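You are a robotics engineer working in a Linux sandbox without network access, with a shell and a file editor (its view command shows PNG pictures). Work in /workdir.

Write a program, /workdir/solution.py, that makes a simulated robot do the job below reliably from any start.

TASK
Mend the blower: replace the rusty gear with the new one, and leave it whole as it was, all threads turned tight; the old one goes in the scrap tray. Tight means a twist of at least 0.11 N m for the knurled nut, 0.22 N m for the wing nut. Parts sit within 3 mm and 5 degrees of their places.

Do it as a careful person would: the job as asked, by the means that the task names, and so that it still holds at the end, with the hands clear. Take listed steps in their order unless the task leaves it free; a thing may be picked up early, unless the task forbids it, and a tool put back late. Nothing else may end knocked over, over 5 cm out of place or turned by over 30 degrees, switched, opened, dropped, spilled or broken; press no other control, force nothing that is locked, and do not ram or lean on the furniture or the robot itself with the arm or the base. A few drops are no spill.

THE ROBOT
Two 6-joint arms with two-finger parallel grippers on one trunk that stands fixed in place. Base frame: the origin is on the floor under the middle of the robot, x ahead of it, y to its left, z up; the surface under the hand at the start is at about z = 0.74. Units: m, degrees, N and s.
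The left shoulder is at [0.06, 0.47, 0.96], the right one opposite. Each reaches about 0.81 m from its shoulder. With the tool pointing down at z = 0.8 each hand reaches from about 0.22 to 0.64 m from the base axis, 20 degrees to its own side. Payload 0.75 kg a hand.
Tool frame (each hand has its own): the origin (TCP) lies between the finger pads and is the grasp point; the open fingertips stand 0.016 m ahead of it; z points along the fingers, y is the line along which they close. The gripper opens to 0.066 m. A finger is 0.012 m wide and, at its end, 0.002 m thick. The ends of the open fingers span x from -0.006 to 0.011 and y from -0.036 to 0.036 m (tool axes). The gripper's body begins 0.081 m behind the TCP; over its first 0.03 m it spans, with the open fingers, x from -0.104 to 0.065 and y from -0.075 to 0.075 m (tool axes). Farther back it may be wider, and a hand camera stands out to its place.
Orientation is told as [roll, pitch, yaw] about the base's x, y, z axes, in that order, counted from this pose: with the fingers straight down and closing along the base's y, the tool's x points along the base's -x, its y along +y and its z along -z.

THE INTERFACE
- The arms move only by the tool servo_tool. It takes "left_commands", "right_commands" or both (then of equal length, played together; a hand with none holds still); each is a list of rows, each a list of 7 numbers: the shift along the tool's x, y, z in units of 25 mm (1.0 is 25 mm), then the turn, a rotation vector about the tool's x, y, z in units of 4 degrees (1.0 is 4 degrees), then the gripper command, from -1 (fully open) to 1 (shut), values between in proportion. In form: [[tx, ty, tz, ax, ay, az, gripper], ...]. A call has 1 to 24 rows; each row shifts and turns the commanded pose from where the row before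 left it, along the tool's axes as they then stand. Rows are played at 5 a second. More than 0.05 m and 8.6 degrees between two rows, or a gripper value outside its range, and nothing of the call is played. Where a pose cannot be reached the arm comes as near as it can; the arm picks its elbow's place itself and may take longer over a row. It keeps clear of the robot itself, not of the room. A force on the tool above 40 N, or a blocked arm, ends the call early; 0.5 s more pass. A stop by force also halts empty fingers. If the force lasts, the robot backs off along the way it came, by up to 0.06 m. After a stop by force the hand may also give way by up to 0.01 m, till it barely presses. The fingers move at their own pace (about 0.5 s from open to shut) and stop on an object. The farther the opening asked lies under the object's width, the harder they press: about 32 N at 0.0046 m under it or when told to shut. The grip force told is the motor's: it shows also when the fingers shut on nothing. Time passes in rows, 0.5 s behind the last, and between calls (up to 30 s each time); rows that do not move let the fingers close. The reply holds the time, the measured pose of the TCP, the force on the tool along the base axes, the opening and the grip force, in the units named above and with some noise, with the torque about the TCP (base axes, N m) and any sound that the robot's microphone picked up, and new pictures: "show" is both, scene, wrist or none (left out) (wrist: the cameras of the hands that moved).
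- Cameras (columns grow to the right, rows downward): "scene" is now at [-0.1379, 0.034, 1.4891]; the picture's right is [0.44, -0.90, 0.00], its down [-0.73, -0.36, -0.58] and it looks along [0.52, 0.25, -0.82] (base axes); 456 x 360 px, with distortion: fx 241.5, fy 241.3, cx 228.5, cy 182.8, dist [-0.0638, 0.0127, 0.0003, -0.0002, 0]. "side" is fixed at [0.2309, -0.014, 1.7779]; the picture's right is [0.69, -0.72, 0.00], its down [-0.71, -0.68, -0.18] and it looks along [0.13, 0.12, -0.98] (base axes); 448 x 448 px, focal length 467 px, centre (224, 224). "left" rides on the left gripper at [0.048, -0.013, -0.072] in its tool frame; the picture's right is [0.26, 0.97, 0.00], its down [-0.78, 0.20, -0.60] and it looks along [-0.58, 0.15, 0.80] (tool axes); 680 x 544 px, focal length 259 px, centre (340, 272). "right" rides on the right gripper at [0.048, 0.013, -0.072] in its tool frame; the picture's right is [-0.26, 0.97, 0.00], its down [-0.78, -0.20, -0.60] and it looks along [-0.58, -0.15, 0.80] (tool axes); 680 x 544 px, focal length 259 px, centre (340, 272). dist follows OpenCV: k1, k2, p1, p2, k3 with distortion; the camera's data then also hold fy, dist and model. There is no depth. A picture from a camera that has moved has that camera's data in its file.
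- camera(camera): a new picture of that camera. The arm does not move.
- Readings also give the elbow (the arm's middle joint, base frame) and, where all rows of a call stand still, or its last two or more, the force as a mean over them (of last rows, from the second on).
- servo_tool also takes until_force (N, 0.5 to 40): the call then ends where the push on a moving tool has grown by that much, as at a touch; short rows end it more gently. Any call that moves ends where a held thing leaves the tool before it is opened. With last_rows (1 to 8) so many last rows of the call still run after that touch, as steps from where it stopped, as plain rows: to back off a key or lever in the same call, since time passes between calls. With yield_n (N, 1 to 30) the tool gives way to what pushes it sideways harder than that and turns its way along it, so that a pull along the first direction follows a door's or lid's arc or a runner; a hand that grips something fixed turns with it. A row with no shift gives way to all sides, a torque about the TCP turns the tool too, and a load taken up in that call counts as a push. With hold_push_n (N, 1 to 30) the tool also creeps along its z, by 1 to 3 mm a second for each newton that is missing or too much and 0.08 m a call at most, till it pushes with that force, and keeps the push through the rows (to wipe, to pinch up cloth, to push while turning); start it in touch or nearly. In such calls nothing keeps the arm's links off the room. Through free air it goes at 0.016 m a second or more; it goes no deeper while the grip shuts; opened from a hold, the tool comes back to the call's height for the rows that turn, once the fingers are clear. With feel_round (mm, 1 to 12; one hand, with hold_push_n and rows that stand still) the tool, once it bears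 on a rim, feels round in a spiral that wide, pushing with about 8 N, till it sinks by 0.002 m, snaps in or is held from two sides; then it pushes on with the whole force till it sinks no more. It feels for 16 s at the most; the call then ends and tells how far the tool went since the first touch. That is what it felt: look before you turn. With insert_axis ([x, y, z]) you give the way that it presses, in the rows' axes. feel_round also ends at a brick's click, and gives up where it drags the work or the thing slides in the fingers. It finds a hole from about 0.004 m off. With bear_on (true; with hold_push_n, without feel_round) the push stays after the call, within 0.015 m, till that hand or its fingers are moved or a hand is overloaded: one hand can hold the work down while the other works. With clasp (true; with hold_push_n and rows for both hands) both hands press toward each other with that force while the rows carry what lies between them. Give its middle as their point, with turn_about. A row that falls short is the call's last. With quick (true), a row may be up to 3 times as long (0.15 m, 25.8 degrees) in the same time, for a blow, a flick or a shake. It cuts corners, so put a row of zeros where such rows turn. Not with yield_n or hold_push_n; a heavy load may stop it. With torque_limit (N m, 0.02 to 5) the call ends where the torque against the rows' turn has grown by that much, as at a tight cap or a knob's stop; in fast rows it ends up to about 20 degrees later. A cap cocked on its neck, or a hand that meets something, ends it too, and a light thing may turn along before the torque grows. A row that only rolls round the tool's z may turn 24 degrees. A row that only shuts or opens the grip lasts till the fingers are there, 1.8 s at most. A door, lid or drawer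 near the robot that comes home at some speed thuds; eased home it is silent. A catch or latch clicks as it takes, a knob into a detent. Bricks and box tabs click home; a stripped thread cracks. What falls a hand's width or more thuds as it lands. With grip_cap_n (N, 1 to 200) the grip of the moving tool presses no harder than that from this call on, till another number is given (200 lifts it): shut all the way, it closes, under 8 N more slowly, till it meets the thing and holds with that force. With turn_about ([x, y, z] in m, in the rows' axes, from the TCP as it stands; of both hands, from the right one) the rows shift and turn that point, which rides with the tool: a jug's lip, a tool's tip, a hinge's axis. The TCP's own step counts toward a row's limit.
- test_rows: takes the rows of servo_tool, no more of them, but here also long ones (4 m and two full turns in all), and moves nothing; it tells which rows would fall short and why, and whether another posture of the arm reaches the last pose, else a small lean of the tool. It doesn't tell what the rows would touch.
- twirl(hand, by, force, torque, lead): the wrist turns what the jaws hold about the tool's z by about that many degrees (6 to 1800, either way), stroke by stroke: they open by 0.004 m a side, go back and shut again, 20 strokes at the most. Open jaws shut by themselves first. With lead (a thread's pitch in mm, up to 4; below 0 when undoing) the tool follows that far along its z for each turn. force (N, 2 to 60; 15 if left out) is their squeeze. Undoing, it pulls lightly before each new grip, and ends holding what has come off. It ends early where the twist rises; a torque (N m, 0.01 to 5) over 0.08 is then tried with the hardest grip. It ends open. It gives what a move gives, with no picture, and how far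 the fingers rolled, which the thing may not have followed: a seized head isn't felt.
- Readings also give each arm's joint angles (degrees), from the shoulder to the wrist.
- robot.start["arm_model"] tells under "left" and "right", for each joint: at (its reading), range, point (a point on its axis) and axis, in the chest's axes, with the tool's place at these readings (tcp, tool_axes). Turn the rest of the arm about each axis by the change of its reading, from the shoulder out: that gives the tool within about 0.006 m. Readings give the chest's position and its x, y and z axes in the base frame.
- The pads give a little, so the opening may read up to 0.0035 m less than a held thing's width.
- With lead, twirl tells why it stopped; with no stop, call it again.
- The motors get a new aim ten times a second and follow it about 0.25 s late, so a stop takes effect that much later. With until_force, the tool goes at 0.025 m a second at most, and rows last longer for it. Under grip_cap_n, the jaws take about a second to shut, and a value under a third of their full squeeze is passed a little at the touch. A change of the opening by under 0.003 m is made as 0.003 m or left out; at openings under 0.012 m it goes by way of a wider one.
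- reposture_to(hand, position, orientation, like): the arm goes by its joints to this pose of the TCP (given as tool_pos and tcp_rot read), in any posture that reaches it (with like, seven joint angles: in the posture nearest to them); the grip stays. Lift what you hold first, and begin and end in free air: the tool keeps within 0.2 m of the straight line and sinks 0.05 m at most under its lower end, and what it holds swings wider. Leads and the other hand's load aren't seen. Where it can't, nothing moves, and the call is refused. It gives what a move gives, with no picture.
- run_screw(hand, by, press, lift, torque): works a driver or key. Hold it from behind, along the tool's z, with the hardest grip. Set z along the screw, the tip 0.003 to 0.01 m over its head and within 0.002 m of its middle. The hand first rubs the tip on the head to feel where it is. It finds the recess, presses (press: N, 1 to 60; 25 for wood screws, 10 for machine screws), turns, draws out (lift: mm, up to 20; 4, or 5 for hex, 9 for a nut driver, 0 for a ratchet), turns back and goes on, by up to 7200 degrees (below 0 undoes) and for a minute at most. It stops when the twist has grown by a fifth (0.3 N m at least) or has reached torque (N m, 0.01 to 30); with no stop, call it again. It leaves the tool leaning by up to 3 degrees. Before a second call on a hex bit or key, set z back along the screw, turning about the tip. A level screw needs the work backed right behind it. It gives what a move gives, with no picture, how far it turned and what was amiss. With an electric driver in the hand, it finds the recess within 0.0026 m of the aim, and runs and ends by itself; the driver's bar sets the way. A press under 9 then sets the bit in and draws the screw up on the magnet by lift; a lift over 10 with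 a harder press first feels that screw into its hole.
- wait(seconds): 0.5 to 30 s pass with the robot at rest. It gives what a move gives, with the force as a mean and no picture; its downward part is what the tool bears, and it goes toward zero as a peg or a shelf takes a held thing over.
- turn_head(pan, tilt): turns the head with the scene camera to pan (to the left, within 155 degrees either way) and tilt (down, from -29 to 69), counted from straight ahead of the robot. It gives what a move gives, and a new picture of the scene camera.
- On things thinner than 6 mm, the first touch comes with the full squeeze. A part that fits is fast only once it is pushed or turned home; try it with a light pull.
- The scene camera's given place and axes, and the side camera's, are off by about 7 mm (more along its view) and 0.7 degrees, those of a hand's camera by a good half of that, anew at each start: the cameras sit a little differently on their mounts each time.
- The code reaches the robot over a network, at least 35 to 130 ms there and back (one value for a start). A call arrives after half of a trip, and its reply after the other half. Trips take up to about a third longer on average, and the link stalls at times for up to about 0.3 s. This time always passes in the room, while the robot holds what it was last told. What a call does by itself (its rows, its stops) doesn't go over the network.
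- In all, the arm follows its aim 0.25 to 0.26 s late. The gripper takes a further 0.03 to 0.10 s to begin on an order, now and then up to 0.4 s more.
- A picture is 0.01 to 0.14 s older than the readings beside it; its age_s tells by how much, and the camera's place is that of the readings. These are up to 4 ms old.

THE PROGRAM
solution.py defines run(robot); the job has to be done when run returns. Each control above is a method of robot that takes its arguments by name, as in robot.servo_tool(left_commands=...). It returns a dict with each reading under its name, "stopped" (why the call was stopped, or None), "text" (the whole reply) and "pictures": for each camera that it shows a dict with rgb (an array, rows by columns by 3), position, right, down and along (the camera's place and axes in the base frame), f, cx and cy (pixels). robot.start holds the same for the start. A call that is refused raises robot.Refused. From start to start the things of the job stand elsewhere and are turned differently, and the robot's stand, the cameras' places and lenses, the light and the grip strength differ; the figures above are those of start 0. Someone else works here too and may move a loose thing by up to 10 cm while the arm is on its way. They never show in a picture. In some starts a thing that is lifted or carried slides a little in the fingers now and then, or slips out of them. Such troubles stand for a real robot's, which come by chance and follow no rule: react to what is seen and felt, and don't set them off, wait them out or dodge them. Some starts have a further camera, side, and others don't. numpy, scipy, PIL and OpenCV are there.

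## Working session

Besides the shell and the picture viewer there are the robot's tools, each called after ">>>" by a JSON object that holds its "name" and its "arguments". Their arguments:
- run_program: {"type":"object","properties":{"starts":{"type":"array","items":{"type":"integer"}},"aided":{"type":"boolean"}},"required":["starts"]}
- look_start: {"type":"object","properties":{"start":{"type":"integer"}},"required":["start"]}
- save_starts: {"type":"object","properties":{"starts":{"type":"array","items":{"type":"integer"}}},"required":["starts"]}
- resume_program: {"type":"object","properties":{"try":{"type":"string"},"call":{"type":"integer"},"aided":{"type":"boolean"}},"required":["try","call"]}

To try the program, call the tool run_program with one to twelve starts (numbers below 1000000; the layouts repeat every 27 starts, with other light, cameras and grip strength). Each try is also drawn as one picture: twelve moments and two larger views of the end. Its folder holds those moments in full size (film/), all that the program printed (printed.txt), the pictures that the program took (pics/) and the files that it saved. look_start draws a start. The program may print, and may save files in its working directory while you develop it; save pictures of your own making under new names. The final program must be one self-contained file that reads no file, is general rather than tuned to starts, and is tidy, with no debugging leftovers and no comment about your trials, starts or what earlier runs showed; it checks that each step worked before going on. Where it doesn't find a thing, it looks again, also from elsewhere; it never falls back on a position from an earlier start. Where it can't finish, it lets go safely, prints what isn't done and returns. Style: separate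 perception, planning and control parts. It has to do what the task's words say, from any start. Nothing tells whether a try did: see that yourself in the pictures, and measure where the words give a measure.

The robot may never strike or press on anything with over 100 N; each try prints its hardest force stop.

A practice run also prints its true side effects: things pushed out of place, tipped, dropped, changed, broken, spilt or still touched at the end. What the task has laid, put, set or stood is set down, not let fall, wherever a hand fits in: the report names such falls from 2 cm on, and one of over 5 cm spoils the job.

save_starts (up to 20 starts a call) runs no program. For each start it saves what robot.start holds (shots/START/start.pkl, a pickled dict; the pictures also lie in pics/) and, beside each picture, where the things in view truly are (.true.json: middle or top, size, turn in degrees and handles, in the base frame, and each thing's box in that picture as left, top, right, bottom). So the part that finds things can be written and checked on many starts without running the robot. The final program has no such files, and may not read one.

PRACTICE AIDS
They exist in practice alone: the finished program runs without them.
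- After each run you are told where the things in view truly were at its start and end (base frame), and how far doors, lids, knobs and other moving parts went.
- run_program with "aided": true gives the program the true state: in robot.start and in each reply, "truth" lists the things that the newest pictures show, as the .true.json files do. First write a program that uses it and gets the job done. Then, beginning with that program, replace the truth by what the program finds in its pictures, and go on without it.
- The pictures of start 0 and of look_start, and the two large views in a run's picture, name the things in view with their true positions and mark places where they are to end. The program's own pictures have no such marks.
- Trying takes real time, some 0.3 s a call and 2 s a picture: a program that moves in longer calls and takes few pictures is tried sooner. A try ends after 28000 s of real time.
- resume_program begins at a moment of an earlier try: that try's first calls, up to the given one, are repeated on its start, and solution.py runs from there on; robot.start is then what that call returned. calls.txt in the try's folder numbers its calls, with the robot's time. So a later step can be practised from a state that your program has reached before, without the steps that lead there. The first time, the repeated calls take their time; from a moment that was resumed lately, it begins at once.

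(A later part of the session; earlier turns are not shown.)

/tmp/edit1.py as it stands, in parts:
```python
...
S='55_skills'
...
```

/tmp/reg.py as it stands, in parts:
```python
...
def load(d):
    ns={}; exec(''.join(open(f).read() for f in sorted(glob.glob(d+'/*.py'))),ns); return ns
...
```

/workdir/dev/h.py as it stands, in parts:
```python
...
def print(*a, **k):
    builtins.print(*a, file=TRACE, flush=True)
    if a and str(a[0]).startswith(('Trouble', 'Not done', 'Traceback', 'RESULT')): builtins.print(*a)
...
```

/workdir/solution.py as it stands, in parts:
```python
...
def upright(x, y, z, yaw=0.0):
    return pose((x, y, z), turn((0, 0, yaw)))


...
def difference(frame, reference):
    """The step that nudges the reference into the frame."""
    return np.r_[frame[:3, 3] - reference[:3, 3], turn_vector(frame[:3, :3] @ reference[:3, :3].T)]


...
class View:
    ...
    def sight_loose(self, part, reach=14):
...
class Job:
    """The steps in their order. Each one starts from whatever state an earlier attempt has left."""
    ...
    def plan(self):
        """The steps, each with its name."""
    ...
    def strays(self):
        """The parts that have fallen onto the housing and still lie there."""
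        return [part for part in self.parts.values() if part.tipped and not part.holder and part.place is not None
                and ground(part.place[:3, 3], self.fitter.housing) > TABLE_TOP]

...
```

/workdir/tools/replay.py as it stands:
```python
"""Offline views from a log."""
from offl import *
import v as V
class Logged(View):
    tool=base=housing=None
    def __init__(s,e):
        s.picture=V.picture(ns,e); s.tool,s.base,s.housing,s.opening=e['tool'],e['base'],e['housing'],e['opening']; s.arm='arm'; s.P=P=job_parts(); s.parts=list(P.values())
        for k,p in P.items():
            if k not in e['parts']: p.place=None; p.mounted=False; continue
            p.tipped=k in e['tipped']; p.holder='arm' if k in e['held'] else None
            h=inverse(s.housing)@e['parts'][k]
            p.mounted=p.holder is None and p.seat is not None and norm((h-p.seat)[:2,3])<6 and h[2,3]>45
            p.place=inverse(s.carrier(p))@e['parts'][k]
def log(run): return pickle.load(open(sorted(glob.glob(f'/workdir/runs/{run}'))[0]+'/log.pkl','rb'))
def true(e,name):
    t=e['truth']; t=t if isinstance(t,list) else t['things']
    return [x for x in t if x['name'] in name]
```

```bash
cd /workdir; export PYTHONPATH=tools:$PYTHONPATH; cat > /tmp/san.py <<'E'
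import pickle, sys, time
from types import SimpleNamespace
sys.path.insert(0,'/workdir')
import solution as S
st=pickle.load(open('/workdir/shots/2035/start.pkl','rb'))
j=S.Job(SimpleNamespace(start=st))
print([n for n,_ in j.plan()])
print(j.strays())
E
python /tmp/san.py; cat > /tmp/san2.py <<'E'
from replay import *
L=log('067_start41')
for i in (99,100,101,102,103):
    try:
        v=Logged(L[i]); b=v.P['bridge']
        if b.place is None or b.mounted or b.holder: print(i,'n/a'); continue
        p0=b.place.copy()
        r=v.sight_loose(b); print(i,r,np.round(difference(b.place,p0),1))
        b.place=p0@upright(0,0,0,180)
        r=v.sight_loose(b); print(i,'flipped',r,np.round(difference(b.place,p0),1))
    except Exception as e:
        import traceback; traceback.print_exc()
E
python /tmp/san2.py; cat src/55_skills.py | sed -n 1,330p
```

```text
['find the blower', 'take off the knurled nut', 'take off the crank', 'take off the inner wing nut', 'take off the outer wing nut', 'take off the gear bridge', 'take off the crank wheel', 'take off the rusty gear', 'see that nothing lies on the housing', 'put on the new gear', 'put on the crank wheel', 'put on the gear bridge', 'put on the outer wing nut', 'put on the inner wing nut', 'put on the crank', 'put on the knurled nut', 'check the crank', 'put the rusty gear in the scrap tray', 'clear the hands']
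[]
99 0.9479084873004409 [ 0.1  0.5  0.6 -0.  -0.   0.1]
99 flipped 0.9479084873004409 [ 0.1  0.5  0.6 -0.  -0.   0.1]
100 0.9980508139481306 [ 0.  -0.   0.2 -0.  -0.  -0. ]
100 flipped 0.9980496281154586 [ 0.  -0.   0.2 -0.  -0.  -0. ]
101 0.9528773211780261 [ 0.   0.  -0.  -0.1  0.   0. ]
101 flipped 0.9528773211780261 [ 0.   0.  -0.  -0.1  0.   0. ]
102 0.876404150865317 [ 0.   0.   0.  -0.1 -0.   0. ]
102 flipped 0.8764041508653173 [ 0.   0.   0.  -0.1 -0.   0. ]
103 n/a


class Fitter:
    """Finds, picks, sets down and mounts parts, with one arm at a time."""

    def __init__(self, robot):
        self.robot, self.parts, self.table = robot, job_parts(), TableMap()
        self.arms = [Arm(robot, side) for side in ('left', 'right')]
        self.arm, self.housing, self.fallen, self.pinches_tried = None, None, None, []
        self.hues = {camera: table_hue(robot.start['pictures'][camera]) for camera in ('scene', 'left', 'right')}

    @property
    def held(self):
        return self.arm.load

    def frame(self, part):
        return part.frame(self.arm.calibration)

    def obstacles(self, but=None, whole=False):
        return obstacle_points(self.arm.calibration, self.parts.values(), self.table, but, whole)

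    def picture(self, reply, camera):
        return Picture(reply['pictures'][camera], self.hues[camera])

    def look(self):
        picture = self.picture(self.robot.camera(camera=self.arm.side), self.arm.side)
        return View(self.arm, picture, list(self.parts.values()))

    def watch(self):
        """A view of the blower, from which the hand's place beside it has been learnt."""
        for _ in range(2):
            if (view := self.look()).sight_housing():
                self.housing = self.arm.calibration.housing
                return view
        raise Trouble('the blower is not where it was')

    def survey(self):
        """Clears the head camera's view and looks with it for the blower, the new gear and the tray."""
        for arm in self.arms:
            arm.reposture(arm.home)
        blower = [(HOUSING, np.eye(4))] + [(part.shape, part.place) for part in self.parts.values() if part.mounted]
        for pan, tilt in ((5, 55), (35, 55), (-30, 55), (5, 40)):
            picture = self.picture(self.robot.turn_head(pan=pan, tilt=tilt), 'scene')
            if self.housing is None:
                self.housing = spot(picture, blower, 360, 8)
            missing = [part for part in self.parts.values() if part.place is None]
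            for part in missing if self.housing is not None else []:
                part.place = spot(picture, [(part.shape, np.eye(4))], part.period, 6,
                                  [(shape, self.housing @ place) for shape, place in blower])
            if self.housing is not None and all(part.place is not None for part in missing):
                break
        if self.housing is None:
            raise Trouble('the blower was not found')

    def use(self, arm):
        """Lets this arm take over; the other one goes home."""
        if arm is not self.arm:
            if self.arm:
                self.go_home()
            self.arm = arm
        if arm.calibration is None:
            self.calibrate()

    def go_home(self):
        if self.arm.calibration:
            self.carry(self.arm.home)
        self.arm.reposture(self.arm.home)

    def calibrate(self):
        """Learns the working arm's errors from its fingers and the blower, and maps its side of the table."""
        arm = self.arm
        arm.grip(FULL_OPENING)
        picture = self.picture(self.robot.camera(camera=arm.side), arm.side)
        arm.calibration = Calibration(arm.chain, inverse(arm.told) @ picture.told, self.housing)
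        views = [View(arm, picture, list(self.parts.values()))]
        fingers_seen, sightings = views[0].sight_fingers(), 0
        for height, swivel in ((300, 0), (250, 55), (230, -45), (215, 10), (280, -80), (260, 90), (240, -15)):
            arm.travel(vantage(arm.chain, arm.calibration.housing[:3, 3], height if sightings else 300, swivel))
            views.append(self.look())
            fingers_seen = fingers_seen or views[-1].sight_fingers()
            sightings += views[-1].sight_housing()
            if sightings == 4:
                break
        if sightings < 3 or not fingers_seen:
            arm.calibration = None
            raise Trouble(f'the {arm.side} hand camera could not make out the blower and the fingers')
        self.housing = arm.calibration.housing
        for view in views:
            self.table.update(view)

    def cruise(self):
        """The height at which the hand and its load clear everything on the table."""
        corners = apply(self.held.place, self.held.shape.corners) if self.held else np.zeros((1, 3))
        hang = (np.linalg.norm(corners, axis=1) if self.held and self.held.tipped else corners[:, 2]).max()
        cranked = self.parts['crank'].mounted or self.fallen is self.parts['crank'] and not self.held
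        return TABLE_TOP + (HANDLE_TOP if cranked else POST_TOP) + 25 + max(hang, FINGERTIP)

    def go_up(self):
        """Rises into free air."""
        arm = self.arm
        if arm.tool[2, 3] < self.cruise() - 8:
            arm.rise(self.cruise() - arm.tool[2, 3], 20)
        if not arm.aim_known:
            arm.reposture(arm.told)

    def carry(self, target):
        """Goes up, across and down to the target."""
        arm, cruise = self.arm, self.cruise()
        if norm(arm.miss(target)[:2]) > 30 or norm(arm.miss(target)[3:]) > 20:
            self.go_up()
            if target[2, 3] < cruise - 4:
                arm.travel(raised(target, cruise - target[2, 3]))
        arm.travel(target, 20)
        self.check_hold()

    def check_hold(self):
        """Notices that the held part has left the fingers, or that they have come to hold it by a thinner place."""
        arm, part = self.arm, self.held
        if not part or arm.opening > max(part.width - 5, 2):
            return
        arm.grip(0)
        x, y, z = apply(inverse(arm.calibration.housing) @ arm.tool, (0, 0, FINGERTIP))
        if arm.opening > 2 and (math.hypot(x, y) > 130 or z > POST_TOP + 5):
            part.width, part.tipped = arm.opening, True
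            raise Trouble(f'the {part.name} has slid in the fingers')
        self.lose(part, 'slipped out of the fingers')

    def lose(self, part, how):
        """Ends the attempt. A part that should have been in the fingers or on its pins is taken to have fallen."""
        if part.holder or part.mounted:
            frame, self.fallen, self.arm.load = self.frame(part), part, None
            part.place, part.mounted, part.holder = upright(*frame[:2, 3], TABLE_TOP, yaw_of(frame)), False, None
        raise Trouble(f'the {part.name} {how}')

    def hover(self, point, heights, swivels):
        """A view of a point from the best of these heights over the table and swivels."""
        arm, obstacles = self.arm, self.obstacles()

        def worth(tool):
            return merit(arm, tool, FULL_OPENING, obstacles) + 30 * shows_well(tool, point) - tool[2, 3] / 12

        self.carry(max((vantage(arm.chain, point, height, swivel) for height in heights for swivel in swivels), key=worth))
        return self.look()

    def look_closely(self, part, reach):
        """Hovers over a loose part's place; true if it is seen there. A tipped one is looked at from two sides."""
        if not part.tipped:
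            heights = (130, 170, 215) if part.grip else (190, 215)
            return self.hover(part.place[:3, 3], heights, range(-150, 151, 30)).sight_loose(part, reach)
        point = apply(part.place, part.middle)
        point[2] = ground(point, self.housing)
        views = [self.hover(point, (135, 175, 215), swivels) for swivels in ((-50, -80, -110), (50, 80, 110))]
        return Recogniser(views, part).recognise(point)

    def find(self, part):
        """Looks for a loose part where it was last seen, from higher up, and then all over this arm's side."""
        chain, last, misses = self.arm.chain, part.place, []

        def allowed(points):
            fresh = np.all([np.linalg.norm(points[:, :2] - miss, axis=1) > 25 for miss in misses], axis=0)
            by_blower = np.linalg.norm(points[:, :2] - self.housing[:2, 3], axis=1) < 150
            return fresh & (by_blower | self.table.surrounds(points, part.radius + 35))

        self.arm.grip(0 if self.held else FULL_OPENING)
        if last is not None and not part.tipped and self.look_closely(part, 24):
            return True
        near = [vantage(chain, last[:3, 3], 240, swivel) for swivel in (-70, 70, 0)] if last is not None else []
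        for index, tool in enumerate(near + lookouts(chain)):
            self.carry(tool)
            self.table.update(view := self.look())
            centre, reach = (last[:3, 3], 130 + 80 * part.tipped) if index < len(near) else (apply(tool, (-40, 0, 0)), 280)
            for _ in range(2):
                if not view.search(part, centre, reach, allowed):
                    break
                misses.append(apply(part.place, part.middle)[:2])
                if self.look_closely(part, 30):
                    return True
            part.place = last
        return False

    def locate(self, part, arm):
        """Finds a loose part, and ends with an arm that reaches it: the given one, if that does."""
        def order():
            point = (self.housing if part.place is None else part.place)[:3, 3]
            return sorted(self.arms, key=lambda other: max(other.chain.distance(point), FAR_REACH) - (other is arm))

        for seeker in order():
            self.use(seeker)
            if self.find(part):
                break
        else:
            part.tipped = bool(part.holds)
            raise Trouble(f'the {part.name} was not found')
        if order()[0] is not self.arm:
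            self.use(order()[0])
            if not self.find(part):
                raise Trouble(f'the {part.name} was not found again')

    def sees(self, part):
        """Looks at a part that is about to be gripped, or has just been let go; true if it is about where it was."""
        if part.tipped:
            return self.look().sight(part, 2, 2.5, (5, 5, 5))
        if not part.mounted:
            return self.look().sight_loose(part, 8)
        if part is not self.parts['crank']:
            return self.watch().sight(part, (0.5, 0.5, 2), 2) or part is self.parts['rusty']
        height = part.place[2, 3] if part.place[2, 3] > HUB_TOP + 5 else HUB_TOP + 0.5
        view, part.place = self.watch(), upright(POST_X, 0, height, yaw_of(part.place))
        return any(view.sight(part, (0.8, 0.8, 1.5), 3, turns=list(product([0], tilts, range(-swing, swing + 1, 3))))
                   for tilts, swing in (((0, 3, 6), 12), ([0], 180)))

    def close_in(self, part, target, gap, height):
        """Brings the open fingers down round a part from that height, looking at it on the way; target gives their pose."""
        arm = self.arm
        arm.grip(gap)
        self.carry(raised(target(), height))
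        if not self.sees(part):
            self.lose(part, 'is not where it was')
        arm.lower(raised(target(), 4))
        self.sees(part)
        arm.lower(target())
        arm.settle(target(), 0.8, 1.3)
        if norm(arm.miss(target())[:3] / (3, 3, 9 if part.tipped else 3)) > 1:
            raise Trouble(f'the hand did not get down to the {part.name}')

    def grasp(self, part):
        """Takes an upright part by its usual grip."""
        heading = choose_grip(self.arm, part, self.obstacles(part))
        self.close_in(part, lambda: self.arm.chain.reachable(grip_pose(part, self.frame(part), heading)), part.grip.gap, 35)
        self.close_on(part)
        self.take(part)

    def pinch(self, part, pinch):
        """Takes a part in a planned way other than by its usual grip."""
        part.tipped = True
        self.pinches_tried.append(pinch.tool)
        planned = apply(part.place, pinch.point)
        height = apply(part.place, part.shape.corners)[:, 2].max() - planned[2] + 25
        self.close_in(part, lambda: pose(apply(part.place, pinch.point) - planned) @ pinch.tool, pinch.gap, height)
        self.arm.ease()
        self.arm.grip(0)
        if self.arm.opening < 2:
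            raise Trouble(f'the fingers missed the {part.name}')
        self.take(part, pinch.point)

    def close_on(self, part):
        self.arm.grip(0)
        if abs(self.arm.opening - part.grip.width) > 2.5:
            part.tipped = not part.mounted
            self.lose(part, 'is not between the fingers as it should be')

    def take(self, part, point=None):
        """Notes that the fingers hold a part, with this point of it (else that of its usual grip) midway between them."""
        place = inverse(self.arm.tool) @ self.frame(part)
        place[1, 3] -= apply(place, (0, 0, part.grip.z - 12) if point is None else point)[1]
        part.place, part.width, part.holder, part.mounted, self.arm.load = place, self.arm.opening, self.arm, False, part

    def release(self, place, mounted=False):
        self.held.place, self.held.mounted, self.held.holder, self.arm.load = place, mounted, None, None

    def release_on_pins(self):
        """Notes that the held part stays on its pins, at the height and turn that it has now."""
        place = inverse(self.arm.calibration.housing) @ self.frame(self.held)
        self.release(upright(*self.held.seat[:2, 3], place[2, 3], yaw_of(place)), True)

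    def sight_held(self, view):
        self.check_hold()
        if not view.sight_held(self.held) and not self.look().sight_held(self.held):
            raise Trouble(f'the {self.held.name} cannot be made out in the fingers')

    def stand_up(self, part, arm):
        """Finds a loose part. While it is tipped or hemmed in, it is moved and set down as upright as the hand can lean.
        False if it lies where the fingers cannot take it."""
        for _ in range(5):
            self.locate(part, arm)
            awkward = part.tipped or hemmed_in(self.arm, part, self.obstacles(part))
            pinch = awkward and choose_pinch(self.arm, part, self.obstacles(part), self.pinches_tried)
            if not pinch:
                return not part.tipped
            self.pinch(part, pinch)
            self.arm.rise(15, 5)
            self.park(arm)
        raise Trouble(f'the {part.name} cannot be stood up')

    def fetch(self, part, arm, slant=4.0):
        """Gets a loose part into this arm's fingers, with no more slant, if need be by setting it down nearer first."""
        for _ in range(3):
            if not self.stand_up(part, arm):
                raise Trouble(f'the {part.name} lies where the fingers cannot take it')
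            self.grasp(part)
            self.arm.rise(15, 5)
            self.sight_held(self.look())
            if self.arm is arm and tilt_of(TOOL_DOWN @ part.place[:3, :3]) < slant:
                return
            self.park(arm)
        raise Trouble(f'the {part.name} does not sit straight in the fingers')

    def pull_off(self):
        """Lifts the held part off its pins. False if it sticks."""
        arm, part = self.arm, self.held
        free = TABLE_TOP + part.gates[0] + 6
        if not arm.lift(5, 16):
            return False
        arm.rise(max(free + 10 - self.frame(part)[2, 3], 0), 5)
        self.check_hold()
        return arm.lift(free - self.frame(part)[2, 3], 16)

    def take_off(self, part):
        self.grasp(part)
        if not self.pull_off():
            raise Trouble(f'the {part.name} does not come off')

    def let_go(self, on_pins=False):
        """Opens the fingers round the held part where it stands, and lifts them clear."""
        arm, part = self.arm, self.held
        arm.ease()
        if on_pins:
            self.release_on_pins()
        else:
            self.release(upright(*self.frame(part)[:3, 3], yaw_of(self.frame(part))))
        arm.grip(FULL_OPENING if part.tipped else part.grip.gap)
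        arm.rise(35)

    def set_down(self, frame):
        """Stands the held part at a pose, feeling for the ground."""
        arm, part = self.arm, self.held
        margin = 35 if part.tipped else 20
        self.carry(raised(frame @ inverse(part.place), margin))
        self.look().sight_held(part)
        self.check_hold()
```

>>> {"name": "run_program", "arguments": {"starts": [4071,5400,5402,5404,5406,5409,5411,5414,5417,5420,5422,5424], "aided": false}}

```text
start 4071: the program ran to its end; ended at 1621 s after 1315 calls; force stops 0; side effects: none; picture: runs/072_start4071/film.png
truly, at the start (base frame, m): blower housing middle [0.425, 0.1, 0.81], turned -103.0 degrees; new gear middle [0.417, 0.307, 0.757], turned -177.0 degrees; crank wheel middle [0.439, 0.158, 0.836], turned -103.0 degrees; gear bridge middle [0.431, 0.127, 0.83], turned -103.0 degrees; crank middle [0.402, 0.167, 0.886], turned 167.0 degrees; knurled nut middle [0.439, 0.158, 0.879], turned -103.0 degrees; wing nut middle [0.449, 0.203, 0.846], turned -103.0 degrees; wing nut middle [0.413, 0.051, 0.846], turned -103.0 degrees; rusty gear middle [0.429, 0.119, 0.808], turned -103.0 degrees; tray top [0.364, -0.233, 0.744], turned -69.0 degrees; scrap tray middle [0.364, -0.233, 0.754], turned -69.0 degrees
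truly, at the end (base frame, m): blower housing middle [0.425, 0.1, 0.81], turned -104.0 degrees; new gear middle [0.429, 0.119, 0.808], turned -104.0 degrees; crank wheel middle [0.439, 0.158, 0.836], turned -104.0 degrees; gear bridge middle [0.432, 0.127, 0.83], turned -104.0 degrees; crank middle [0.402, 0.167, 0.886], turned 166.0 degrees; knurled nut middle [0.439, 0.158, 0.879], turned 162.0 degrees; wing nut middle [0.45, 0.203, 0.846], turned -73.0 degrees; wing nut middle [0.413, 0.051, 0.846], turned -89.0 degrees; rusty gear middle [0.362, -0.233, 0.76], turned 125.0 degrees; tray top [0.364, -0.233, 0.744], turned -69.0 degrees; scrap tray middle [0.364, -0.233, 0.754], turned -69.0 degrees
Done: find the blower.
Done: take off the knurled nut.
Done: take off the crank.
Done: take off the inner wing nut.
Done: take off the outer wing nut.
Done: take off the gear bridge.
Done: take off the crank wheel.
Done: take off the rusty gear.
Done: see that nothing lies on the housing.
Done: put on the new gear.
Done: put on the crank wheel.
Done: put on the gear bridge.
Done: put on the outer wing nut.
Done: put on the inner wing nut.
Done: put on the crank.
Done: put on the knurled nut.
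Done: check the crank.
Done: put the rusty gear in the scrap tray.
Done: clear the hands.

start 5400: the program ran to its end; ended at 1880 s after 1559 calls; force stops 0; side effects: none; picture: runs/072_start5400/film.png
truly, at the start (base frame, m): blower housing middle [0.465, 0.196, 0.81], turned -62.0 degrees; new gear middle [0.31, 0.41, 0.757], turned -65.0 degrees; crank wheel middle [0.437, 0.249, 0.836], turned -62.0 degrees; gear bridge middle [0.452, 0.221, 0.83], turned -62.0 degrees; crank middle [0.404, 0.231, 0.886], turned -152.0 degrees; knurled nut middle [0.437, 0.249, 0.879], turned -62.0 degrees; wing nut middle [0.416, 0.29, 0.846], turned -62.0 degrees; wing nut middle [0.489, 0.152, 0.846], turned -62.0 degrees; rusty gear middle [0.456, 0.213, 0.808], turned -62.0 degrees; tray top [0.334, -0.068, 0.744], turned -80.0 degrees; scrap tray middle [0.334, -0.068, 0.754], turned -80.0 degrees
truly, at the end (base frame, m): blower housing middle [0.465, 0.197, 0.81], turned -62.0 degrees; new gear middle [0.455, 0.214, 0.808], turned -2.0 degrees; crank wheel middle [0.437, 0.249, 0.836], turned -61.0 degrees; gear bridge middle [0.452, 0.221, 0.83], turned -62.0 degrees; crank middle [0.404, 0.231, 0.886], turned -151.0 degrees; knurled nut middle [0.437, 0.25, 0.879], turned -139.0 degrees; wing nut middle [0.415, 0.29, 0.846], turned -67.0 degrees; wing nut middle [0.488, 0.152, 0.846], turned 104.0 degrees; rusty gear middle [0.33, -0.052, 0.76], turned -80.0 degrees; tray top [0.334, -0.068, 0.744], turned -80.0 degrees
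Done: find the blower.
Done: take off the knurled nut.
Done: take off the crank.
Done: take off the inner wing nut.
Done: take off the outer wing nut.
Done: take off the gear bridge.
Trouble: the left arm was stopped on its way.
Trouble: the crank wheel slipped out of the fingers.
Done: take off the crank wheel.
Done: take off the rusty gear.
Done: see that nothing lies on the housing.
Trouble: the new gear cannot be made out in the fingers.
Trouble: the left arm was stopped on its way.
Trouble: the new gear slipped out of the fingers.
Done: put on the new gear.
Done: put on the crank wheel.
Trouble: the gear bridge has swung round in the fingers.
Done: put on the gear bridge.
Done: put on the outer wing nut.
Done: put on the inner wing nut.
Done: put on the crank.
Trouble: the left arm was stopped on its way.
Trouble: the knurled nut slipped out of the fingers.
Done: put on the knurled nut.
Done: check the crank.
Done: put the rusty gear in the scrap tray.
Done: clear the hands.

start 5402: the program ran to its end; ended at 1631 s after 1325 calls; force stops 0; side effects: none; picture: runs/072_start5402/film.png
truly, at the start (base frame, m): blower housing middle [0.433, 0.095, 0.81], turned -91.0 degrees; new gear middle [0.288, 0.276, 0.757], turned -43.0 degrees; crank wheel middle [0.433, 0.155, 0.836], turned -91.0 degrees; gear bridge middle [0.433, 0.123, 0.83], turned -91.0 degrees; crank middle [0.395, 0.156, 0.886], turned 179.0 degrees; knurled nut middle [0.433, 0.155, 0.879], turned -91.0 degrees; wing nut middle [0.434, 0.201, 0.846], turned -91.0 degrees; wing nut middle [0.432, 0.045, 0.846], turned -91.0 degrees; rusty gear middle [0.433, 0.115, 0.808], turned -91.0 degrees; tray top [0.359, -0.24, 0.744], turned -87.0 degrees; scrap tray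 middle [0.359, -0.24, 0.754], turned -87.0 degrees
truly, at the end (base frame, m): blower housing middle [0.433, 0.095, 0.81], turned -91.0 degrees; new gear middle [0.433, 0.115, 0.808], turned -36.0 degrees; crank wheel middle [0.434, 0.155, 0.836], turned -91.0 degrees; gear bridge middle [0.433, 0.123, 0.83], turned -91.0 degrees; crank middle [0.396, 0.156, 0.886], turned 179.0 degrees; knurled nut middle [0.433, 0.155, 0.879], turned -134.0 degrees; wing nut middle [0.434, 0.201, 0.846], turned 102.0 degrees; wing nut middle [0.432, 0.045, 0.846], turned 89.0 degrees; rusty gear middle [0.364, -0.239, 0.76], turned -147.0 degrees; tray top [0.359, -0.24, 0.744], turned -87.0 degrees; scrap tray middle [0.359, -0.24, 0.754], turned -87.0 degrees
Done: find the blower.
Done: take off the knurled nut.
Done: take off the crank.
Done: take off the inner wing nut.
Done: take off the outer wing nut.
Done: take off the gear bridge.
Done: take off the crank wheel.
Done: take off the rusty gear.
Done: see that nothing lies on the housing.
Done: put on the new gear.
Done: put on the crank wheel.
Done: put on the gear bridge.
Done: put on the outer wing nut.
Done: put on the inner wing nut.
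Done: put on the crank.
Done: put on the knurled nut.
Done: check the crank.
Done: put the rusty gear in the scrap tray.
Done: clear the hands.

start 5404: the program ran to its end; ended at 1742 s after 1373 calls; force stops 0; side effects: none; picture: runs/072_start5404/film.png
truly, at the start (base frame, m): blower housing middle [0.404, 0.052, 0.81], turned -86.0 degrees; new gear middle [0.505, 0.27, 0.757], turned -135.0 degrees; crank wheel middle [0.399, 0.112, 0.836], turned -86.0 degrees; gear bridge middle [0.402, 0.08, 0.83], turned -86.0 degrees; crank middle [0.361, 0.11, 0.886], turned -176.0 degrees; knurled nut middle [0.399, 0.112, 0.879], turned -86.0 degrees; wing nut middle [0.396, 0.158, 0.846], turned -86.0 degrees; wing nut middle [0.407, 0.003, 0.846], turned -86.0 degrees; rusty gear middle [0.402, 0.072, 0.808], turned -86.0 degrees; tray top [0.409, -0.175, 0.744], turned -80.0 degrees; scrap tray middle [0.409, -0.175, 0.754], turned -80.0 degrees; blower leaflet middle [0.673, 0.203, 0.873], turned -95.0 degrees
truly, at the end (base frame, m): blower housing middle [0.403, 0.052, 0.81], turned -86.0 degrees; new gear middle [0.402, 0.072, 0.808], turned 145.0 degrees; crank wheel middle [0.4, 0.112, 0.836], turned -85.0 degrees; gear bridge middle [0.401, 0.08, 0.83], turned -86.0 degrees; crank middle [0.362, 0.108, 0.886], turned -175.0 degrees; knurled nut middle [0.399, 0.112, 0.88], turned 30.0 degrees; wing nut middle [0.396, 0.158, 0.846], turned 104.0 degrees; wing nut middle [0.407, 0.003, 0.846], turned 86.0 degrees; rusty gear middle [0.41, -0.177, 0.76], turned -171.0 degrees; tray top [0.409, -0.175, 0.744], turned -80.0 degrees; scrap tray middle [0.409, -0.175, 0.754], turned -80.0 degrees
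Done: find the blower.
Done: take off the knurled nut.
Done: take off the crank.
Done: take off the inner wing nut.
Done: take off the outer wing nut.
Done: take off the gear bridge.
Done: take off the crank wheel.
Done: take off the rusty gear.
Done: see that nothing lies on the housing.
Done: put on the new gear.
Done: put on the crank wheel.
Done: put on the gear bridge.
Done: put on the outer wing nut.
Done: put on the inner wing nut.
Done: put on the crank.
Done: put on the knurled nut.
Done: check the crank.
Done: put the rusty gear in the scrap tray.
Done: clear the hands.

start 5406: the program ran to its end; ended at 1751 s after 1352 calls; force stops 0; side effects: none; picture: runs/072_start5406/film.png
truly, at the start (base frame, m): blower housing middle [0.356, 0.198, 0.81], turned -135.0 degrees; new gear middle [0.407, 0.453, 0.757], turned -46.0 degrees; crank wheel middle [0.398, 0.241, 0.836], turned -135.0 degrees; gear bridge middle [0.376, 0.218, 0.83], turned -135.0 degrees; crank middle [0.371, 0.267, 0.886], turned 135.0 degrees; knurled nut middle [0.398, 0.241, 0.879], turned -135.0 degrees; wing nut middle [0.431, 0.273, 0.846], turned -135.0 degrees; wing nut middle [0.321, 0.162, 0.846], turned -135.0 degrees; rusty gear middle [0.37, 0.212, 0.808], turned -135.0 degrees; tray top [0.33, -0.084, 0.744], turned -65.0 degrees; scrap tray middle [0.33, -0.084, 0.754], turned -65.0 degrees
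truly, at the end (base frame, m): blower housing middle [0.357, 0.198, 0.81], turned -134.0 degrees; new gear middle [0.371, 0.212, 0.808], turned -94.0 degrees; crank wheel middle [0.399, 0.24, 0.836], turned -135.0 degrees; gear bridge middle [0.376, 0.218, 0.83], turned -134.0 degrees; crank middle [0.372, 0.267, 0.886], turned 134.0 degrees; knurled nut middle [0.399, 0.241, 0.879], turned -155.0 degrees; wing nut middle [0.431, 0.274, 0.846], turned 111.0 degrees; wing nut middle [0.322, 0.162, 0.846], turned -130.0 degrees; rusty gear middle [0.33, -0.086, 0.76], turned -140.0 degrees; tray top [0.33, -0.084, 0.744], turned -65.0 degrees
Done: find the blower.
Done: take off the knurled nut.
Done: take off the crank.
Done: take off the inner wing nut.
Done: take off the outer wing nut.
Done: take off the gear bridge.
Done: take off the crank wheel.
Done: take off the rusty gear.
Done: see that nothing lies on the housing.
Done: put on the new gear.
Done: put on the crank wheel.
Done: put on the gear bridge.
Done: put on the outer wing nut.
Done: put on the inner wing nut.
Done: put on the crank.
Done: put on the knurled nut.
Done: check the crank.
Trouble: the rusty gear is not where it was.
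Done: put the rusty gear in the scrap tray.
Done: clear the hands.

start 5409: the program ran to its end; ended at 1782 s after 1368 calls; force stops 0; side effects: none; picture: runs/072_start5409/film.png
truly, at the start (base frame, m): blower housing middle [0.387, 0.088, 0.81], turned -109.0 degrees; new gear middle [0.406, 0.339, 0.757], turned 108.0 degrees; crank wheel middle [0.407, 0.144, 0.836], turned -109.0 degrees; gear bridge middle [0.397, 0.114, 0.83], turned -109.0 degrees; crank middle [0.371, 0.157, 0.886], turned 161.0 degrees; knurled nut middle [0.407, 0.144, 0.879], turned -109.0 degrees; wing nut middle [0.423, 0.188, 0.846], turned -109.0 degrees; wing nut middle [0.371, 0.04, 0.846], turned -109.0 degrees; rusty gear middle [0.394, 0.106, 0.808], turned -109.0 degrees; tray top [0.401, -0.21, 0.744], turned -89.0 degrees; scrap tray middle [0.401, -0.21, 0.754], turned -89.0 degrees; blower leaflet middle [0.72, 0.212, 0.873], turned -101.0 degrees
truly, at the end (base frame, m): blower housing middle [0.387, 0.088, 0.81], turned -109.0 degrees; new gear middle [0.394, 0.106, 0.808], turned 165.0 degrees; crank wheel middle [0.408, 0.144, 0.836], turned -109.0 degrees; gear bridge middle [0.397, 0.114, 0.83], turned -109.0 degrees; crank middle [0.372, 0.156, 0.886], turned 161.0 degrees; knurled nut middle [0.407, 0.144, 0.879], turned -5.0 degrees; wing nut middle [0.423, 0.188, 0.846], turned 105.0 degrees; wing nut middle [0.371, 0.04, 0.846], turned -96.0 degrees; rusty gear middle [0.4, -0.209, 0.76], turned 121.0 degrees; tray top [0.402, -0.21, 0.744], turned -89.0 degrees; scrap tray middle [0.402, -0.21, 0.754], turned -89.0 degrees
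Done: find the blower.
Done: take off the knurled nut.
Done: take off the crank.
Done: take off the inner wing nut.
Done: take off the outer wing nut.
Done: take off the gear bridge.
Done: take off the crank wheel.
Done: take off the rusty gear.
Done: see that nothing lies on the housing.
Done: put on the new gear.
Done: put on the crank wheel.
Done: put on the gear bridge.
Done: put on the outer wing nut.
Done: put on the inner wing nut.
Done: put on the crank.
Done: put on the knurled nut.
Done: check the crank.
Done: put the rusty gear in the scrap tray.
Done: clear the hands.

start 5411: the program ran to its end; ended at 1713 s after 1302 calls; force stops 0; side effects: none; picture: runs/072_start5411/film.png
truly, at the start (base frame, m): blower housing middle [0.419, 0.138, 0.81], turned -39.0 degrees; new gear middle [0.416, 0.411, 0.757], turned -157.0 degrees; crank wheel middle [0.373, 0.175, 0.836], turned -39.0 degrees; gear bridge middle [0.397, 0.155, 0.83], turned -39.0 degrees; crank middle [0.349, 0.146, 0.886], turned -129.0 degrees; knurled nut middle [0.373, 0.175, 0.879], turned -39.0 degrees; wing nut middle [0.337, 0.204, 0.846], turned -39.0 degrees; wing nut middle [0.458, 0.106, 0.846], turned -39.0 degrees; rusty gear middle [0.404, 0.15, 0.808], turned -39.0 degrees; tray top [0.423, -0.139, 0.744], turned -59.0 degrees; scrap tray middle [0.423, -0.139, 0.754], turned -59.0 degrees
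truly, at the end (base frame, m): blower housing middle [0.419, 0.138, 0.81], turned -39.0 degrees; new gear middle [0.404, 0.15, 0.808], turned -9.0 degrees; crank wheel middle [0.373, 0.175, 0.836], turned -41.0 degrees; gear bridge middle [0.398, 0.155, 0.83], turned -39.0 degrees; crank middle [0.348, 0.147, 0.886], turned -132.0 degrees; knurled nut middle [0.372, 0.175, 0.879], turned -176.0 degrees; wing nut middle [0.337, 0.204, 0.846], turned 93.0 degrees; wing nut middle [0.458, 0.106, 0.846], turned -82.0 degrees; rusty gear middle [0.42, -0.141, 0.76], turned -49.0 degrees; tray top [0.423, -0.139, 0.744], turned -59.0 degrees
Done: find the blower.
Done: take off the knurled nut.
Done: take off the crank.
Done: take off the inner wing nut.
Done: take off the outer wing nut.
Done: take off the gear bridge.
Done: take off the crank wheel.
Done: take off the rusty gear.
Done: see that nothing lies on the housing.
Done: put on the new gear.
Done: put on the crank wheel.
Done: put on the gear bridge.
Done: put on the outer wing nut.
Done: put on the inner wing nut.
Done: put on the crank.
Done: put on the knurled nut.
Done: check the crank.
Done: put the rusty gear in the scrap tray.
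Done: clear the hands.

start 5414: the program ran to its end; ended at 1817 s after 1455 calls; force stops 0; side effects: none; picture: runs/072_start5414/film.png
truly, at the start (base frame, m): blower housing middle [0.379, 0.093, 0.81], turned -108.0 degrees; new gear middle [0.304, 0.327, 0.757], turned -175.0 degrees; crank wheel middle [0.397, 0.15, 0.836], turned -108.0 degrees; gear bridge middle [0.387, 0.119, 0.83], turned -108.0 degrees; crank middle [0.361, 0.161, 0.886], turned 162.0 degrees; knurled nut middle [0.397, 0.15, 0.879], turned -108.0 degrees; wing nut middle [0.412, 0.193, 0.846], turned -108.0 degrees; wing nut middle [0.363, 0.045, 0.846], turned -108.0 degrees; rusty gear middle [0.385, 0.111, 0.808], turned -108.0 degrees; tray top [0.4, -0.247, 0.744], turned -116.0 degrees; scrap tray middle [0.4, -0.247, 0.754], turned -116.0 degrees; blower leaflet middle [0.648, 0.222, 0.873], turned -94.0 degrees
truly, at the end (base frame, m): blower housing middle [0.378, 0.093, 0.81], turned -108.0 degrees; new gear middle [0.384, 0.111, 0.808], turned 172.0 degrees; crank wheel middle [0.397, 0.15, 0.836], turned -107.0 degrees; gear bridge middle [0.387, 0.119, 0.83], turned -108.0 degrees; crank middle [0.361, 0.16, 0.886], turned 163.0 degrees; knurled nut middle [0.397, 0.15, 0.879], turned -178.0 degrees; wing nut middle [0.411, 0.194, 0.846], turned -77.0 degrees; wing nut middle [0.363, 0.045, 0.846], turned -93.0 degrees; rusty gear middle [0.399, -0.247, 0.76], turned -146.0 degrees; tray top [0.4, -0.247, 0.744], turned -116.0 degrees; scrap tray middle [0.4, -0.247, 0.754], turned -116.0 degrees
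Done: find the blower.
Trouble: the left arm was stopped on its way.
Trouble: the knurled nut slipped out of the fingers.
Done: take off the knurled nut.
Done: take off the crank.
Done: take off the inner wing nut.
Done: take off the outer wing nut.
Done: take off the gear bridge.
Done: take off the crank wheel.
Done: take off the rusty gear.
Done: see that nothing lies on the housing.
Done: put on the new gear.
Done: put on the crank wheel.
Trouble: the left arm was stopped on its way.
Trouble: the gear bridge slipped out of the fingers.
Done: put on the gear bridge.
Done: put on the outer wing nut.
Done: put on the inner wing nut.
Done: put on the crank.
Done: put on the knurled nut.
Done: check the crank.
Done: put the rusty gear in the scrap tray.
Done: clear the hands.

start 5417: the program ran to its end; ended at 1678 s after 1321 calls; force stops 0; side effects: none; picture: runs/072_start5417/film.png
truly, at the start (base frame, m): blower housing middle [0.386, 0.233, 0.81], turned -125.0 degrees; new gear middle [0.42, 0.531, 0.757], turned 38.0 degrees; crank wheel middle [0.42, 0.282, 0.836], turned -125.0 degrees; gear bridge middle [0.402, 0.256, 0.83], turned -125.0 degrees; crank middle [0.389, 0.304, 0.886], turned 145.0 degrees; knurled nut middle [0.42, 0.282, 0.879], turned -125.0 degrees; wing nut middle [0.447, 0.32, 0.846], turned -125.0 degrees; wing nut middle [0.358, 0.192, 0.846], turned -125.0 degrees; rusty gear middle [0.397, 0.249, 0.808], turned -125.0 degrees; tray top [0.443, -0.046, 0.744], turned -120.0 degrees
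truly, at the end (base frame, m): blower housing middle [0.386, 0.233, 0.81], turned -125.0 degrees; new gear middle [0.397, 0.249, 0.808], turned 140.0 degrees; crank wheel middle [0.421, 0.282, 0.836], turned -125.0 degrees; gear bridge middle [0.402, 0.256, 0.83], turned -125.0 degrees; crank middle [0.39, 0.304, 0.886], turned 144.0 degrees; knurled nut middle [0.42, 0.282, 0.879], turned 140.0 degrees; wing nut middle [0.446, 0.32, 0.846], turned 123.0 degrees; wing nut middle [0.358, 0.192, 0.846], turned -82.0 degrees; rusty gear middle [0.442, -0.048, 0.76], turned -166.0 degrees; tray top [0.443, -0.046, 0.744], turned -120.0 degrees
Done: find the blower.
Done: take off the knurled nut.
Done: take off the crank.
Done: take off the inner wing nut.
Done: take off the outer wing nut.
Done: take off the gear bridge.
Done: take off the crank wheel.
Done: take off the rusty gear.
Done: see that nothing lies on the housing.
Done: put on the new gear.
Done: put on the crank wheel.
Done: put on the gear bridge.
Done: put on the outer wing nut.
Done: put on the inner wing nut.
Done: put on the crank.
Done: put on the knurled nut.
Done: check the crank.
Done: put the rusty gear in the scrap tray.
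Done: clear the hands.

start 5420: the program ran to its end; ended at 1835 s after 1420 calls; force stops 0; side effects: none; picture: runs/072_start5420/film.png
truly, at the start (base frame, m): blower housing middle [0.439, 0.092, 0.81], turned -52.0 degrees; new gear middle [0.414, 0.331, 0.757], turned -109.0 degrees; crank wheel middle [0.402, 0.14, 0.836], turned -52.0 degrees; gear bridge middle [0.422, 0.114, 0.83], turned -52.0 degrees; crank middle [0.372, 0.116, 0.886], turned -142.0 degrees; knurled nut middle [0.402, 0.14, 0.879], turned -52.0 degrees; wing nut middle [0.374, 0.176, 0.846], turned -52.0 degrees; wing nut middle [0.47, 0.053, 0.846], turned -52.0 degrees; rusty gear middle [0.427, 0.108, 0.808], turned -52.0 degrees; tray top [0.393, -0.2, 0.744], turned -127.0 degrees; scrap tray middle [0.393, -0.2, 0.754], turned -127.0 degrees; blower leaflet middle [0.733, 0.068, 0.873], turned -96.0 degrees
truly, at the end (base frame, m): blower housing middle [0.439, 0.092, 0.81], turned -52.0 degrees; new gear middle [0.427, 0.108, 0.808], turned -132.0 degrees; crank wheel middle [0.402, 0.14, 0.836], turned -52.0 degrees; gear bridge middle [0.423, 0.114, 0.83], turned -52.0 degrees; crank middle [0.373, 0.116, 0.886], turned -143.0 degrees; knurled nut middle [0.402, 0.14, 0.879], turned -10.0 degrees; wing nut middle [0.374, 0.176, 0.846], turned -81.0 degrees; wing nut middle [0.47, 0.053, 0.846], turned -89.0 degrees; rusty gear middle [0.392, -0.201, 0.76], turned -67.0 degrees; tray top [0.393, -0.2, 0.744], turned -127.0 degrees; scrap tray middle [0.393, -0.2, 0.754], turned -127.0 degrees
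Done: find the blower.
Done: take off the knurled nut.
Done: take off the crank.
Done: take off the inner wing nut.
Done: take off the outer wing nut.
Done: take off the gear bridge.
Done: take off the crank wheel.
Done: take off the rusty gear.
Done: see that nothing lies on the housing.
Done: put on the new gear.
Done: put on the crank wheel.
Done: put on the gear bridge.
Done: put on the outer wing nut.
Done: put on the inner wing nut.
Trouble: the crank is not where it was.
Done: put on the crank.
Done: put on the knurled nut.
Done: check the crank.
Done: put the rusty gear in the scrap tray.
Done: clear the hands.

start 5422: the program ran to its end; ended at 1719 s after 1346 calls; force stops 0; side effects: none; picture: runs/072_start5422/film.png
truly, at the start (base frame, m): blower housing middle [0.418, 0.054, 0.81], turned -111.0 degrees; new gear middle [0.466, 0.341, 0.757], turned 54.0 degrees; crank wheel middle [0.44, 0.11, 0.836], turned -111.0 degrees; gear bridge middle [0.428, 0.08, 0.83], turned -111.0 degrees; crank middle [0.404, 0.123, 0.886], turned 159.0 degrees; knurled nut middle [0.44, 0.11, 0.879], turned -111.0 degrees; wing nut middle [0.456, 0.153, 0.846], turned -111.0 degrees; wing nut middle [0.401, 0.007, 0.846], turned -111.0 degrees; rusty gear middle [0.425, 0.072, 0.808], turned -111.0 degrees; tray top [0.518, -0.276, 0.744], turned -81.0 degrees; scrap tray middle [0.518, -0.276, 0.754], turned -81.0 degrees
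truly, at the end (base frame, m): blower housing middle [0.418, 0.054, 0.81], turned -111.0 degrees; new gear middle [0.426, 0.072, 0.808], turned 149.0 degrees; crank wheel middle [0.44, 0.109, 0.836], turned -111.0 degrees; gear bridge middle [0.429, 0.079, 0.83], turned -111.0 degrees; crank middle [0.405, 0.123, 0.886], turned 158.0 degrees; knurled nut middle [0.44, 0.11, 0.879], turned -16.0 degrees; wing nut middle [0.456, 0.153, 0.846], turned -74.0 degrees; wing nut middle [0.401, 0.007, 0.846], turned -92.0 degrees; rusty gear middle [0.514, -0.279, 0.76], turned 83.0 degrees; tray top [0.518, -0.276, 0.744], turned -81.0 degrees; scrap tray middle [0.518, -0.276, 0.754], turned -81.0 degrees
Done: find the blower.
Done: take off the knurled nut.
Done: take off the crank.
Done: take off the inner wing nut.
Done: take off the outer wing nut.
Done: take off the gear bridge.
Done: take off the crank wheel.
Done: take off the rusty gear.
Done: see that nothing lies on the housing.
Done: put on the new gear.
Done: put on the crank wheel.
Done: put on the gear bridge.
Done: put on the outer wing nut.
Done: put on the inner wing nut.
Done: put on the crank.
Done: put on the knurled nut.
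Done: check the crank.
Done: put the rusty gear in the scrap tray.
Done: clear the hands.

start 5424: the program ran to its end; ended at 1714 s after 1415 calls; force stops 0; side effects: none; picture: runs/072_start5424/film.png
truly, at the start (base frame, m): blower housing middle [0.426, 0.074, 0.81], turned -55.0 degrees; new gear middle [0.373, 0.339, 0.757], turned 177.0 degrees; crank wheel middle [0.391, 0.124, 0.836], turned -55.0 degrees; gear bridge middle [0.41, 0.097, 0.83], turned -55.0 degrees; crank middle [0.36, 0.102, 0.886], turned -145.0 degrees; knurled nut middle [0.392, 0.124, 0.879], turned -55.0 degrees; wing nut middle [0.365, 0.161, 0.846], turned -55.0 degrees; wing nut middle [0.455, 0.033, 0.846], turned -55.0 degrees; rusty gear middle [0.415, 0.09, 0.808], turned -55.0 degrees; tray top [0.447, -0.205, 0.744], turned -83.0 degrees; scrap tray middle [0.447, -0.205, 0.754], turned -83.0 degrees
truly, at the end (base frame, m): blower housing middle [0.426, 0.075, 0.81], turned -55.0 degrees; new gear middle [0.415, 0.091, 0.808], turned 155.0 degrees; crank wheel middle [0.392, 0.124, 0.836], turned -55.0 degrees; gear bridge middle [0.41, 0.097, 0.83], turned -55.0 degrees; crank middle [0.361, 0.102, 0.886], turned -145.0 degrees; knurled nut middle [0.391, 0.124, 0.879], turned -158.0 degrees; wing nut middle [0.365, 0.161, 0.846], turned -88.0 degrees; wing nut middle [0.454, 0.034, 0.846], turned 94.0 degrees; rusty gear middle [0.446, -0.206, 0.76], turned -97.0 degrees; tray top [0.447, -0.205, 0.744], turned -83.0 degrees; scrap tray middle [0.447, -0.205, 0.754], turned -83.0 degrees
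Done: find the blower.
Done: take off the knurled nut.
Done: take off the crank.
Done: take off the inner wing nut.
Done: take off the outer wing nut.
Done: take off the gear bridge.
Done: take off the crank wheel.
Done: take off the rusty gear.
Done: see that nothing lies on the housing.
Done: put on the new gear.
Done: put on the crank wheel.
Done: put on the gear bridge.
Trouble: the outer wing nut is not where it was.
Done: put on the outer wing nut.
Done: put on the inner wing nut.
Done: put on the crank.
Done: put on the knurled nut.
Done: check the crank.
Done: put the rusty gear in the scrap tray.
Done: clear the hands.
```

```bash
cd /workdir; cp solution.py old/solution_072.py; rm -rf old/src_w17; cp -r src old/src_w17; cat src/57_nuts.py; ls runs/072_start5404 runs/072_start5404/film; grep -n -i "torque" runs/072_start5404/calls.txt | tail -12 | cut -c1-400
```

```text
class NutFitter(Fitter):
    """Also runs nuts off and on. A wing nut is turned by its ears, and pinched only where it is nearly loose."""

    EAR_SLACK = {1: 36.0, -1: 50.0}

    def sight_nut(self, nut):
        """Learns how far up its stud a nut is, and where its ears stand."""
        turns = [(0, 0, angle) for angle in range(-90, 90, 6)] if nut.period else [(0, 0, 0)]
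        expected, search = nut.place, (nut, (0.5, 0.5, 1.0), (0.5, 0.5, 5), (0, 0, 6), turns)
        if not self.watch().sight(*search):
            self.arm.rise(20)
            if not self.watch().sight(*search):
                self.lose(nut, 'is not on its thread')
        seen = nut.place
        height = seen[2, 3] + np.clip((expected[2, 3] - seen[2, 3]) / 2, -0.7, 0.7)
        nut.place = upright(*nut.seat[:2, 3], height, yaw_of(seen))
        nut.unwound += wrap(yaw_of(seen) - yaw_of(expected), 180) if nut.period else 0.0

    def come_to_nut(self, nut):
        self.arm.grip(nut.grip.gap)
        point = apply(self.frame(nut), (0, 0, 50))
        if norm((self.arm.tool[:3, 3] - point)[:2]) > 5:
            self.carry(tool_at(point, self.arm.chain.bearing(point)))
            self.sight_nut(nut)

    def approach_nut(self, nut, sense, pinch):
        """Brings the open fingers round a nut, with the wrist rolled back for a stroke in this sense."""
        arm, start = self.arm, -sense * SWIVEL_LIMIT

        def target(height):
            return arm.chain.reachable(tool_at(apply(self.frame(nut), (0, 0, height)), heading_of(arm.tool)))

        def astride():
            return start + sense * (sense * (arm.swivel + yaw_of(self.frame(nut)) - heading_of(arm.tool) - start) % 180)

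        arm.grip(nut.grip.gap if pinch else 26)
        if nut.period:
            arm.travel(target(48), 12)
            for _ in range(3):
                arm.spin(astride())
                self.sight_nut(nut)
                if abs(wrap(astride() - arm.swivel, 180)) < (6 if pinch else 15):
                    break
        else:
            if tilt_of(inverse(arm.tool) @ target(nut.grip.z)) > 3.5:
                arm.travel(target(nut.grip.z + 15), 5)
            arm.spin(start)
            self.sight_nut(nut)
        if pinch:
            arm.lower(target(nut.grip.z))
            arm.settle(target(nut.grip.z), 0.8, 1.3)
        else:
            arm.travel(target(28), 8)
            arm.settle(target(26), 1.5, 3)
        if norm(arm.miss(target(nut.grip.z if pinch else 26))[:3]) > (3 if pinch else 5):
            raise Trouble(f'the hand did not get down to the {nut.name}')

    def turn_nut(self, nut, swivel, slack=0.0, **options):
        """Rolls the wrist to this swivel; the nut follows after the slack. False if the wrist was stopped."""
        before = self.arm.swivel
        done = self.arm.spin(swivel, **options)
        angle = math.copysign(max(abs(self.arm.swivel - before) - slack, 0), swivel - before)
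        nut.place, nut.unwound = nut.place @ upright(0, 0, angle / 360 * THREAD_PITCH, angle), nut.unwound + angle
        return done

    def stroke(self, nut, sense, pinch, **options):
        """Turns a nut as far as the wrist rolls, counter-clockwise for sense 1. False if the wrist was stopped."""
        self.approach_nut(nut, sense, pinch)
        if pinch:
            self.close_on(nut)
        self.arm.ease()
        ahead = sense * wrap(yaw_of(self.frame(nut)) - heading_of(self.arm.tool), 180)
        return self.turn_nut(nut, sense * SWIVEL_LIMIT, 0 if pinch else self.EAR_SLACK[sense] + ahead, **options)

    def leave_ears(self, sense):
        self.arm.spin(self.arm.swivel - 20 * sense)

    def lift_nut(self, nut):
        """Whether the pinched nut comes away with a light pull and without sliding; if not, it is left on its stud."""
        arm, place, tool = self.arm, nut.place, self.arm.tool
        self.take(nut)
        if arm.lift(10, 4, 1.5) and arm.opening > nut.width - 1.2:
            return True
        self.check_hold()
        arm.lower(tool)
        arm.ease()
        self.release(place, True)
        return False

    def unscrew(self, nut):
        """Ends with the nut in the fingers. One that jams or sinks back at the thread's end is first run on a little."""
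        jammed = nut.unwound > THREAD_LENGTH
        self.come_to_nut(nut)
        for _ in range(30):
            pinch = not nut.period or nut.unwound > THREAD_LENGTH - 500
            if jammed:
                nut.unwound = min(nut.unwound, THREAD_LENGTH)
                self.stroke(nut, -1, pinch, torque_limit=nut.tight)
            jammed = not self.stroke(nut, 1, pinch, **{'torque_limit': 0.25} if nut.unwound > THREAD_LENGTH - 360 else {})
            if not pinch:
                self.leave_ears(1)
            elif nut.unwound > THREAD_LENGTH + 30 and not jammed:
                if self.lift_nut(nut):
                    return
                jammed = True
        raise Trouble(f'the {nut.name} does not come off')

    def free_if_loose(self, nut):
        """Takes off a nut that has dropped over its stud without catching the thread."""
        self.come_to_nut(nut)
        if nut.place[2, 3] - nut.seat[2, 3] < 2:
            self.approach_nut(nut, 1, True)
            self.close_on(nut)
            if self.lift_nut(nut):
                self.park()

    def start_nut(self, nut):
        """Sets the held nut on its stud and turns it until it is seen to have gone down the thread."""
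        arm, housing = self.arm, self.arm.calibration.housing
        heading = arm.heading_for(apply(housing @ nut.seat, (0, 0, 30)), SWIVEL_LIMIT - 2)
        goal = nut.seat @ upright(0, 0, 0, heading - heading_of(arm.tool) + yaw_of(self.frame(nut)) - yaw_of(housing))
        for offset in SEARCH_OFFSETS[:5]:
            self.come_over(goal)
            self.line_up(goal, nut.gates[0] + 3)
            arm.lower(pose((*offset, 0)) @ self.over_seat(goal, nut.seat[2, 3] + 7), 4, 4, 1.5)
            arm.ease(4)
            turned = arm.spin(-SWIVEL_LIMIT, torque_limit=nut.tight)
            arm.ease()
            self.sight_held(self.watch())
            if turned and self.past(nut.gates[0], 2):
                return self.release_on_pins()
            arm.spin(SWIVEL_LIMIT - 2)
        raise Trouble(f'the {nut.name} does not catch its thread')

    def tighten(self, nut):
        """Turns on in small steps until the wrist bears twice the twist that counts as tight, beyond its friction."""
        arm = self.arm
        while arm.swivel > -SWIVEL_LIMIT:
            self.turn_nut(nut, -arm.chain.roll_sign * arm.aim[5] - 2)
            if arm.torque[2] > 2 * nut.tight + 0.08:
                return True
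            if arm.stop:
                break
        return False

    def screw_down(self, nut):
        """Runs a started nut down its thread and tightens it."""
        arm, pinch, idle = self.arm, not nut.period, 0
        self.come_to_nut(nut)
        for _ in range(24):
            left = nut.place[2, 3] - nut.seat[2, 3]
            if (idle := idle + (left < 0.3)) > 6:
                break
            ran_freely = self.stroke(nut, -1, pinch, rate=8 if left < 2.2 else 24, torque_limit=nut.tight)
            tight = not ran_freely and self.tighten(nut)
            if not pinch:
                self.leave_ears(-1)
            if tight:
                arm.grip(nut.grip.gap)
                arm.rise(30)
                self.sight_nut(nut)
                if nut.place[2, 3] - nut.seat[2, 3] > 2:
                    raise Trouble(f'the {nut.name} has seized above its seat')
                nut.unwound = 0.0
                return
        raise Trouble(f'the {nut.name} does not get tight')
runs/072_start5404:
calls.txt
film
film.png
pics
printed.txt
solution.py

runs/072_start5404/film:
00_0s.png
01_63s.png
02_108s.png
03_175s.png
04_272s.png
05_420s.png
06_578s.png
07_755s.png
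08_936s.png
09_1152s.png
10_1418s.png
11_1742s.png
```

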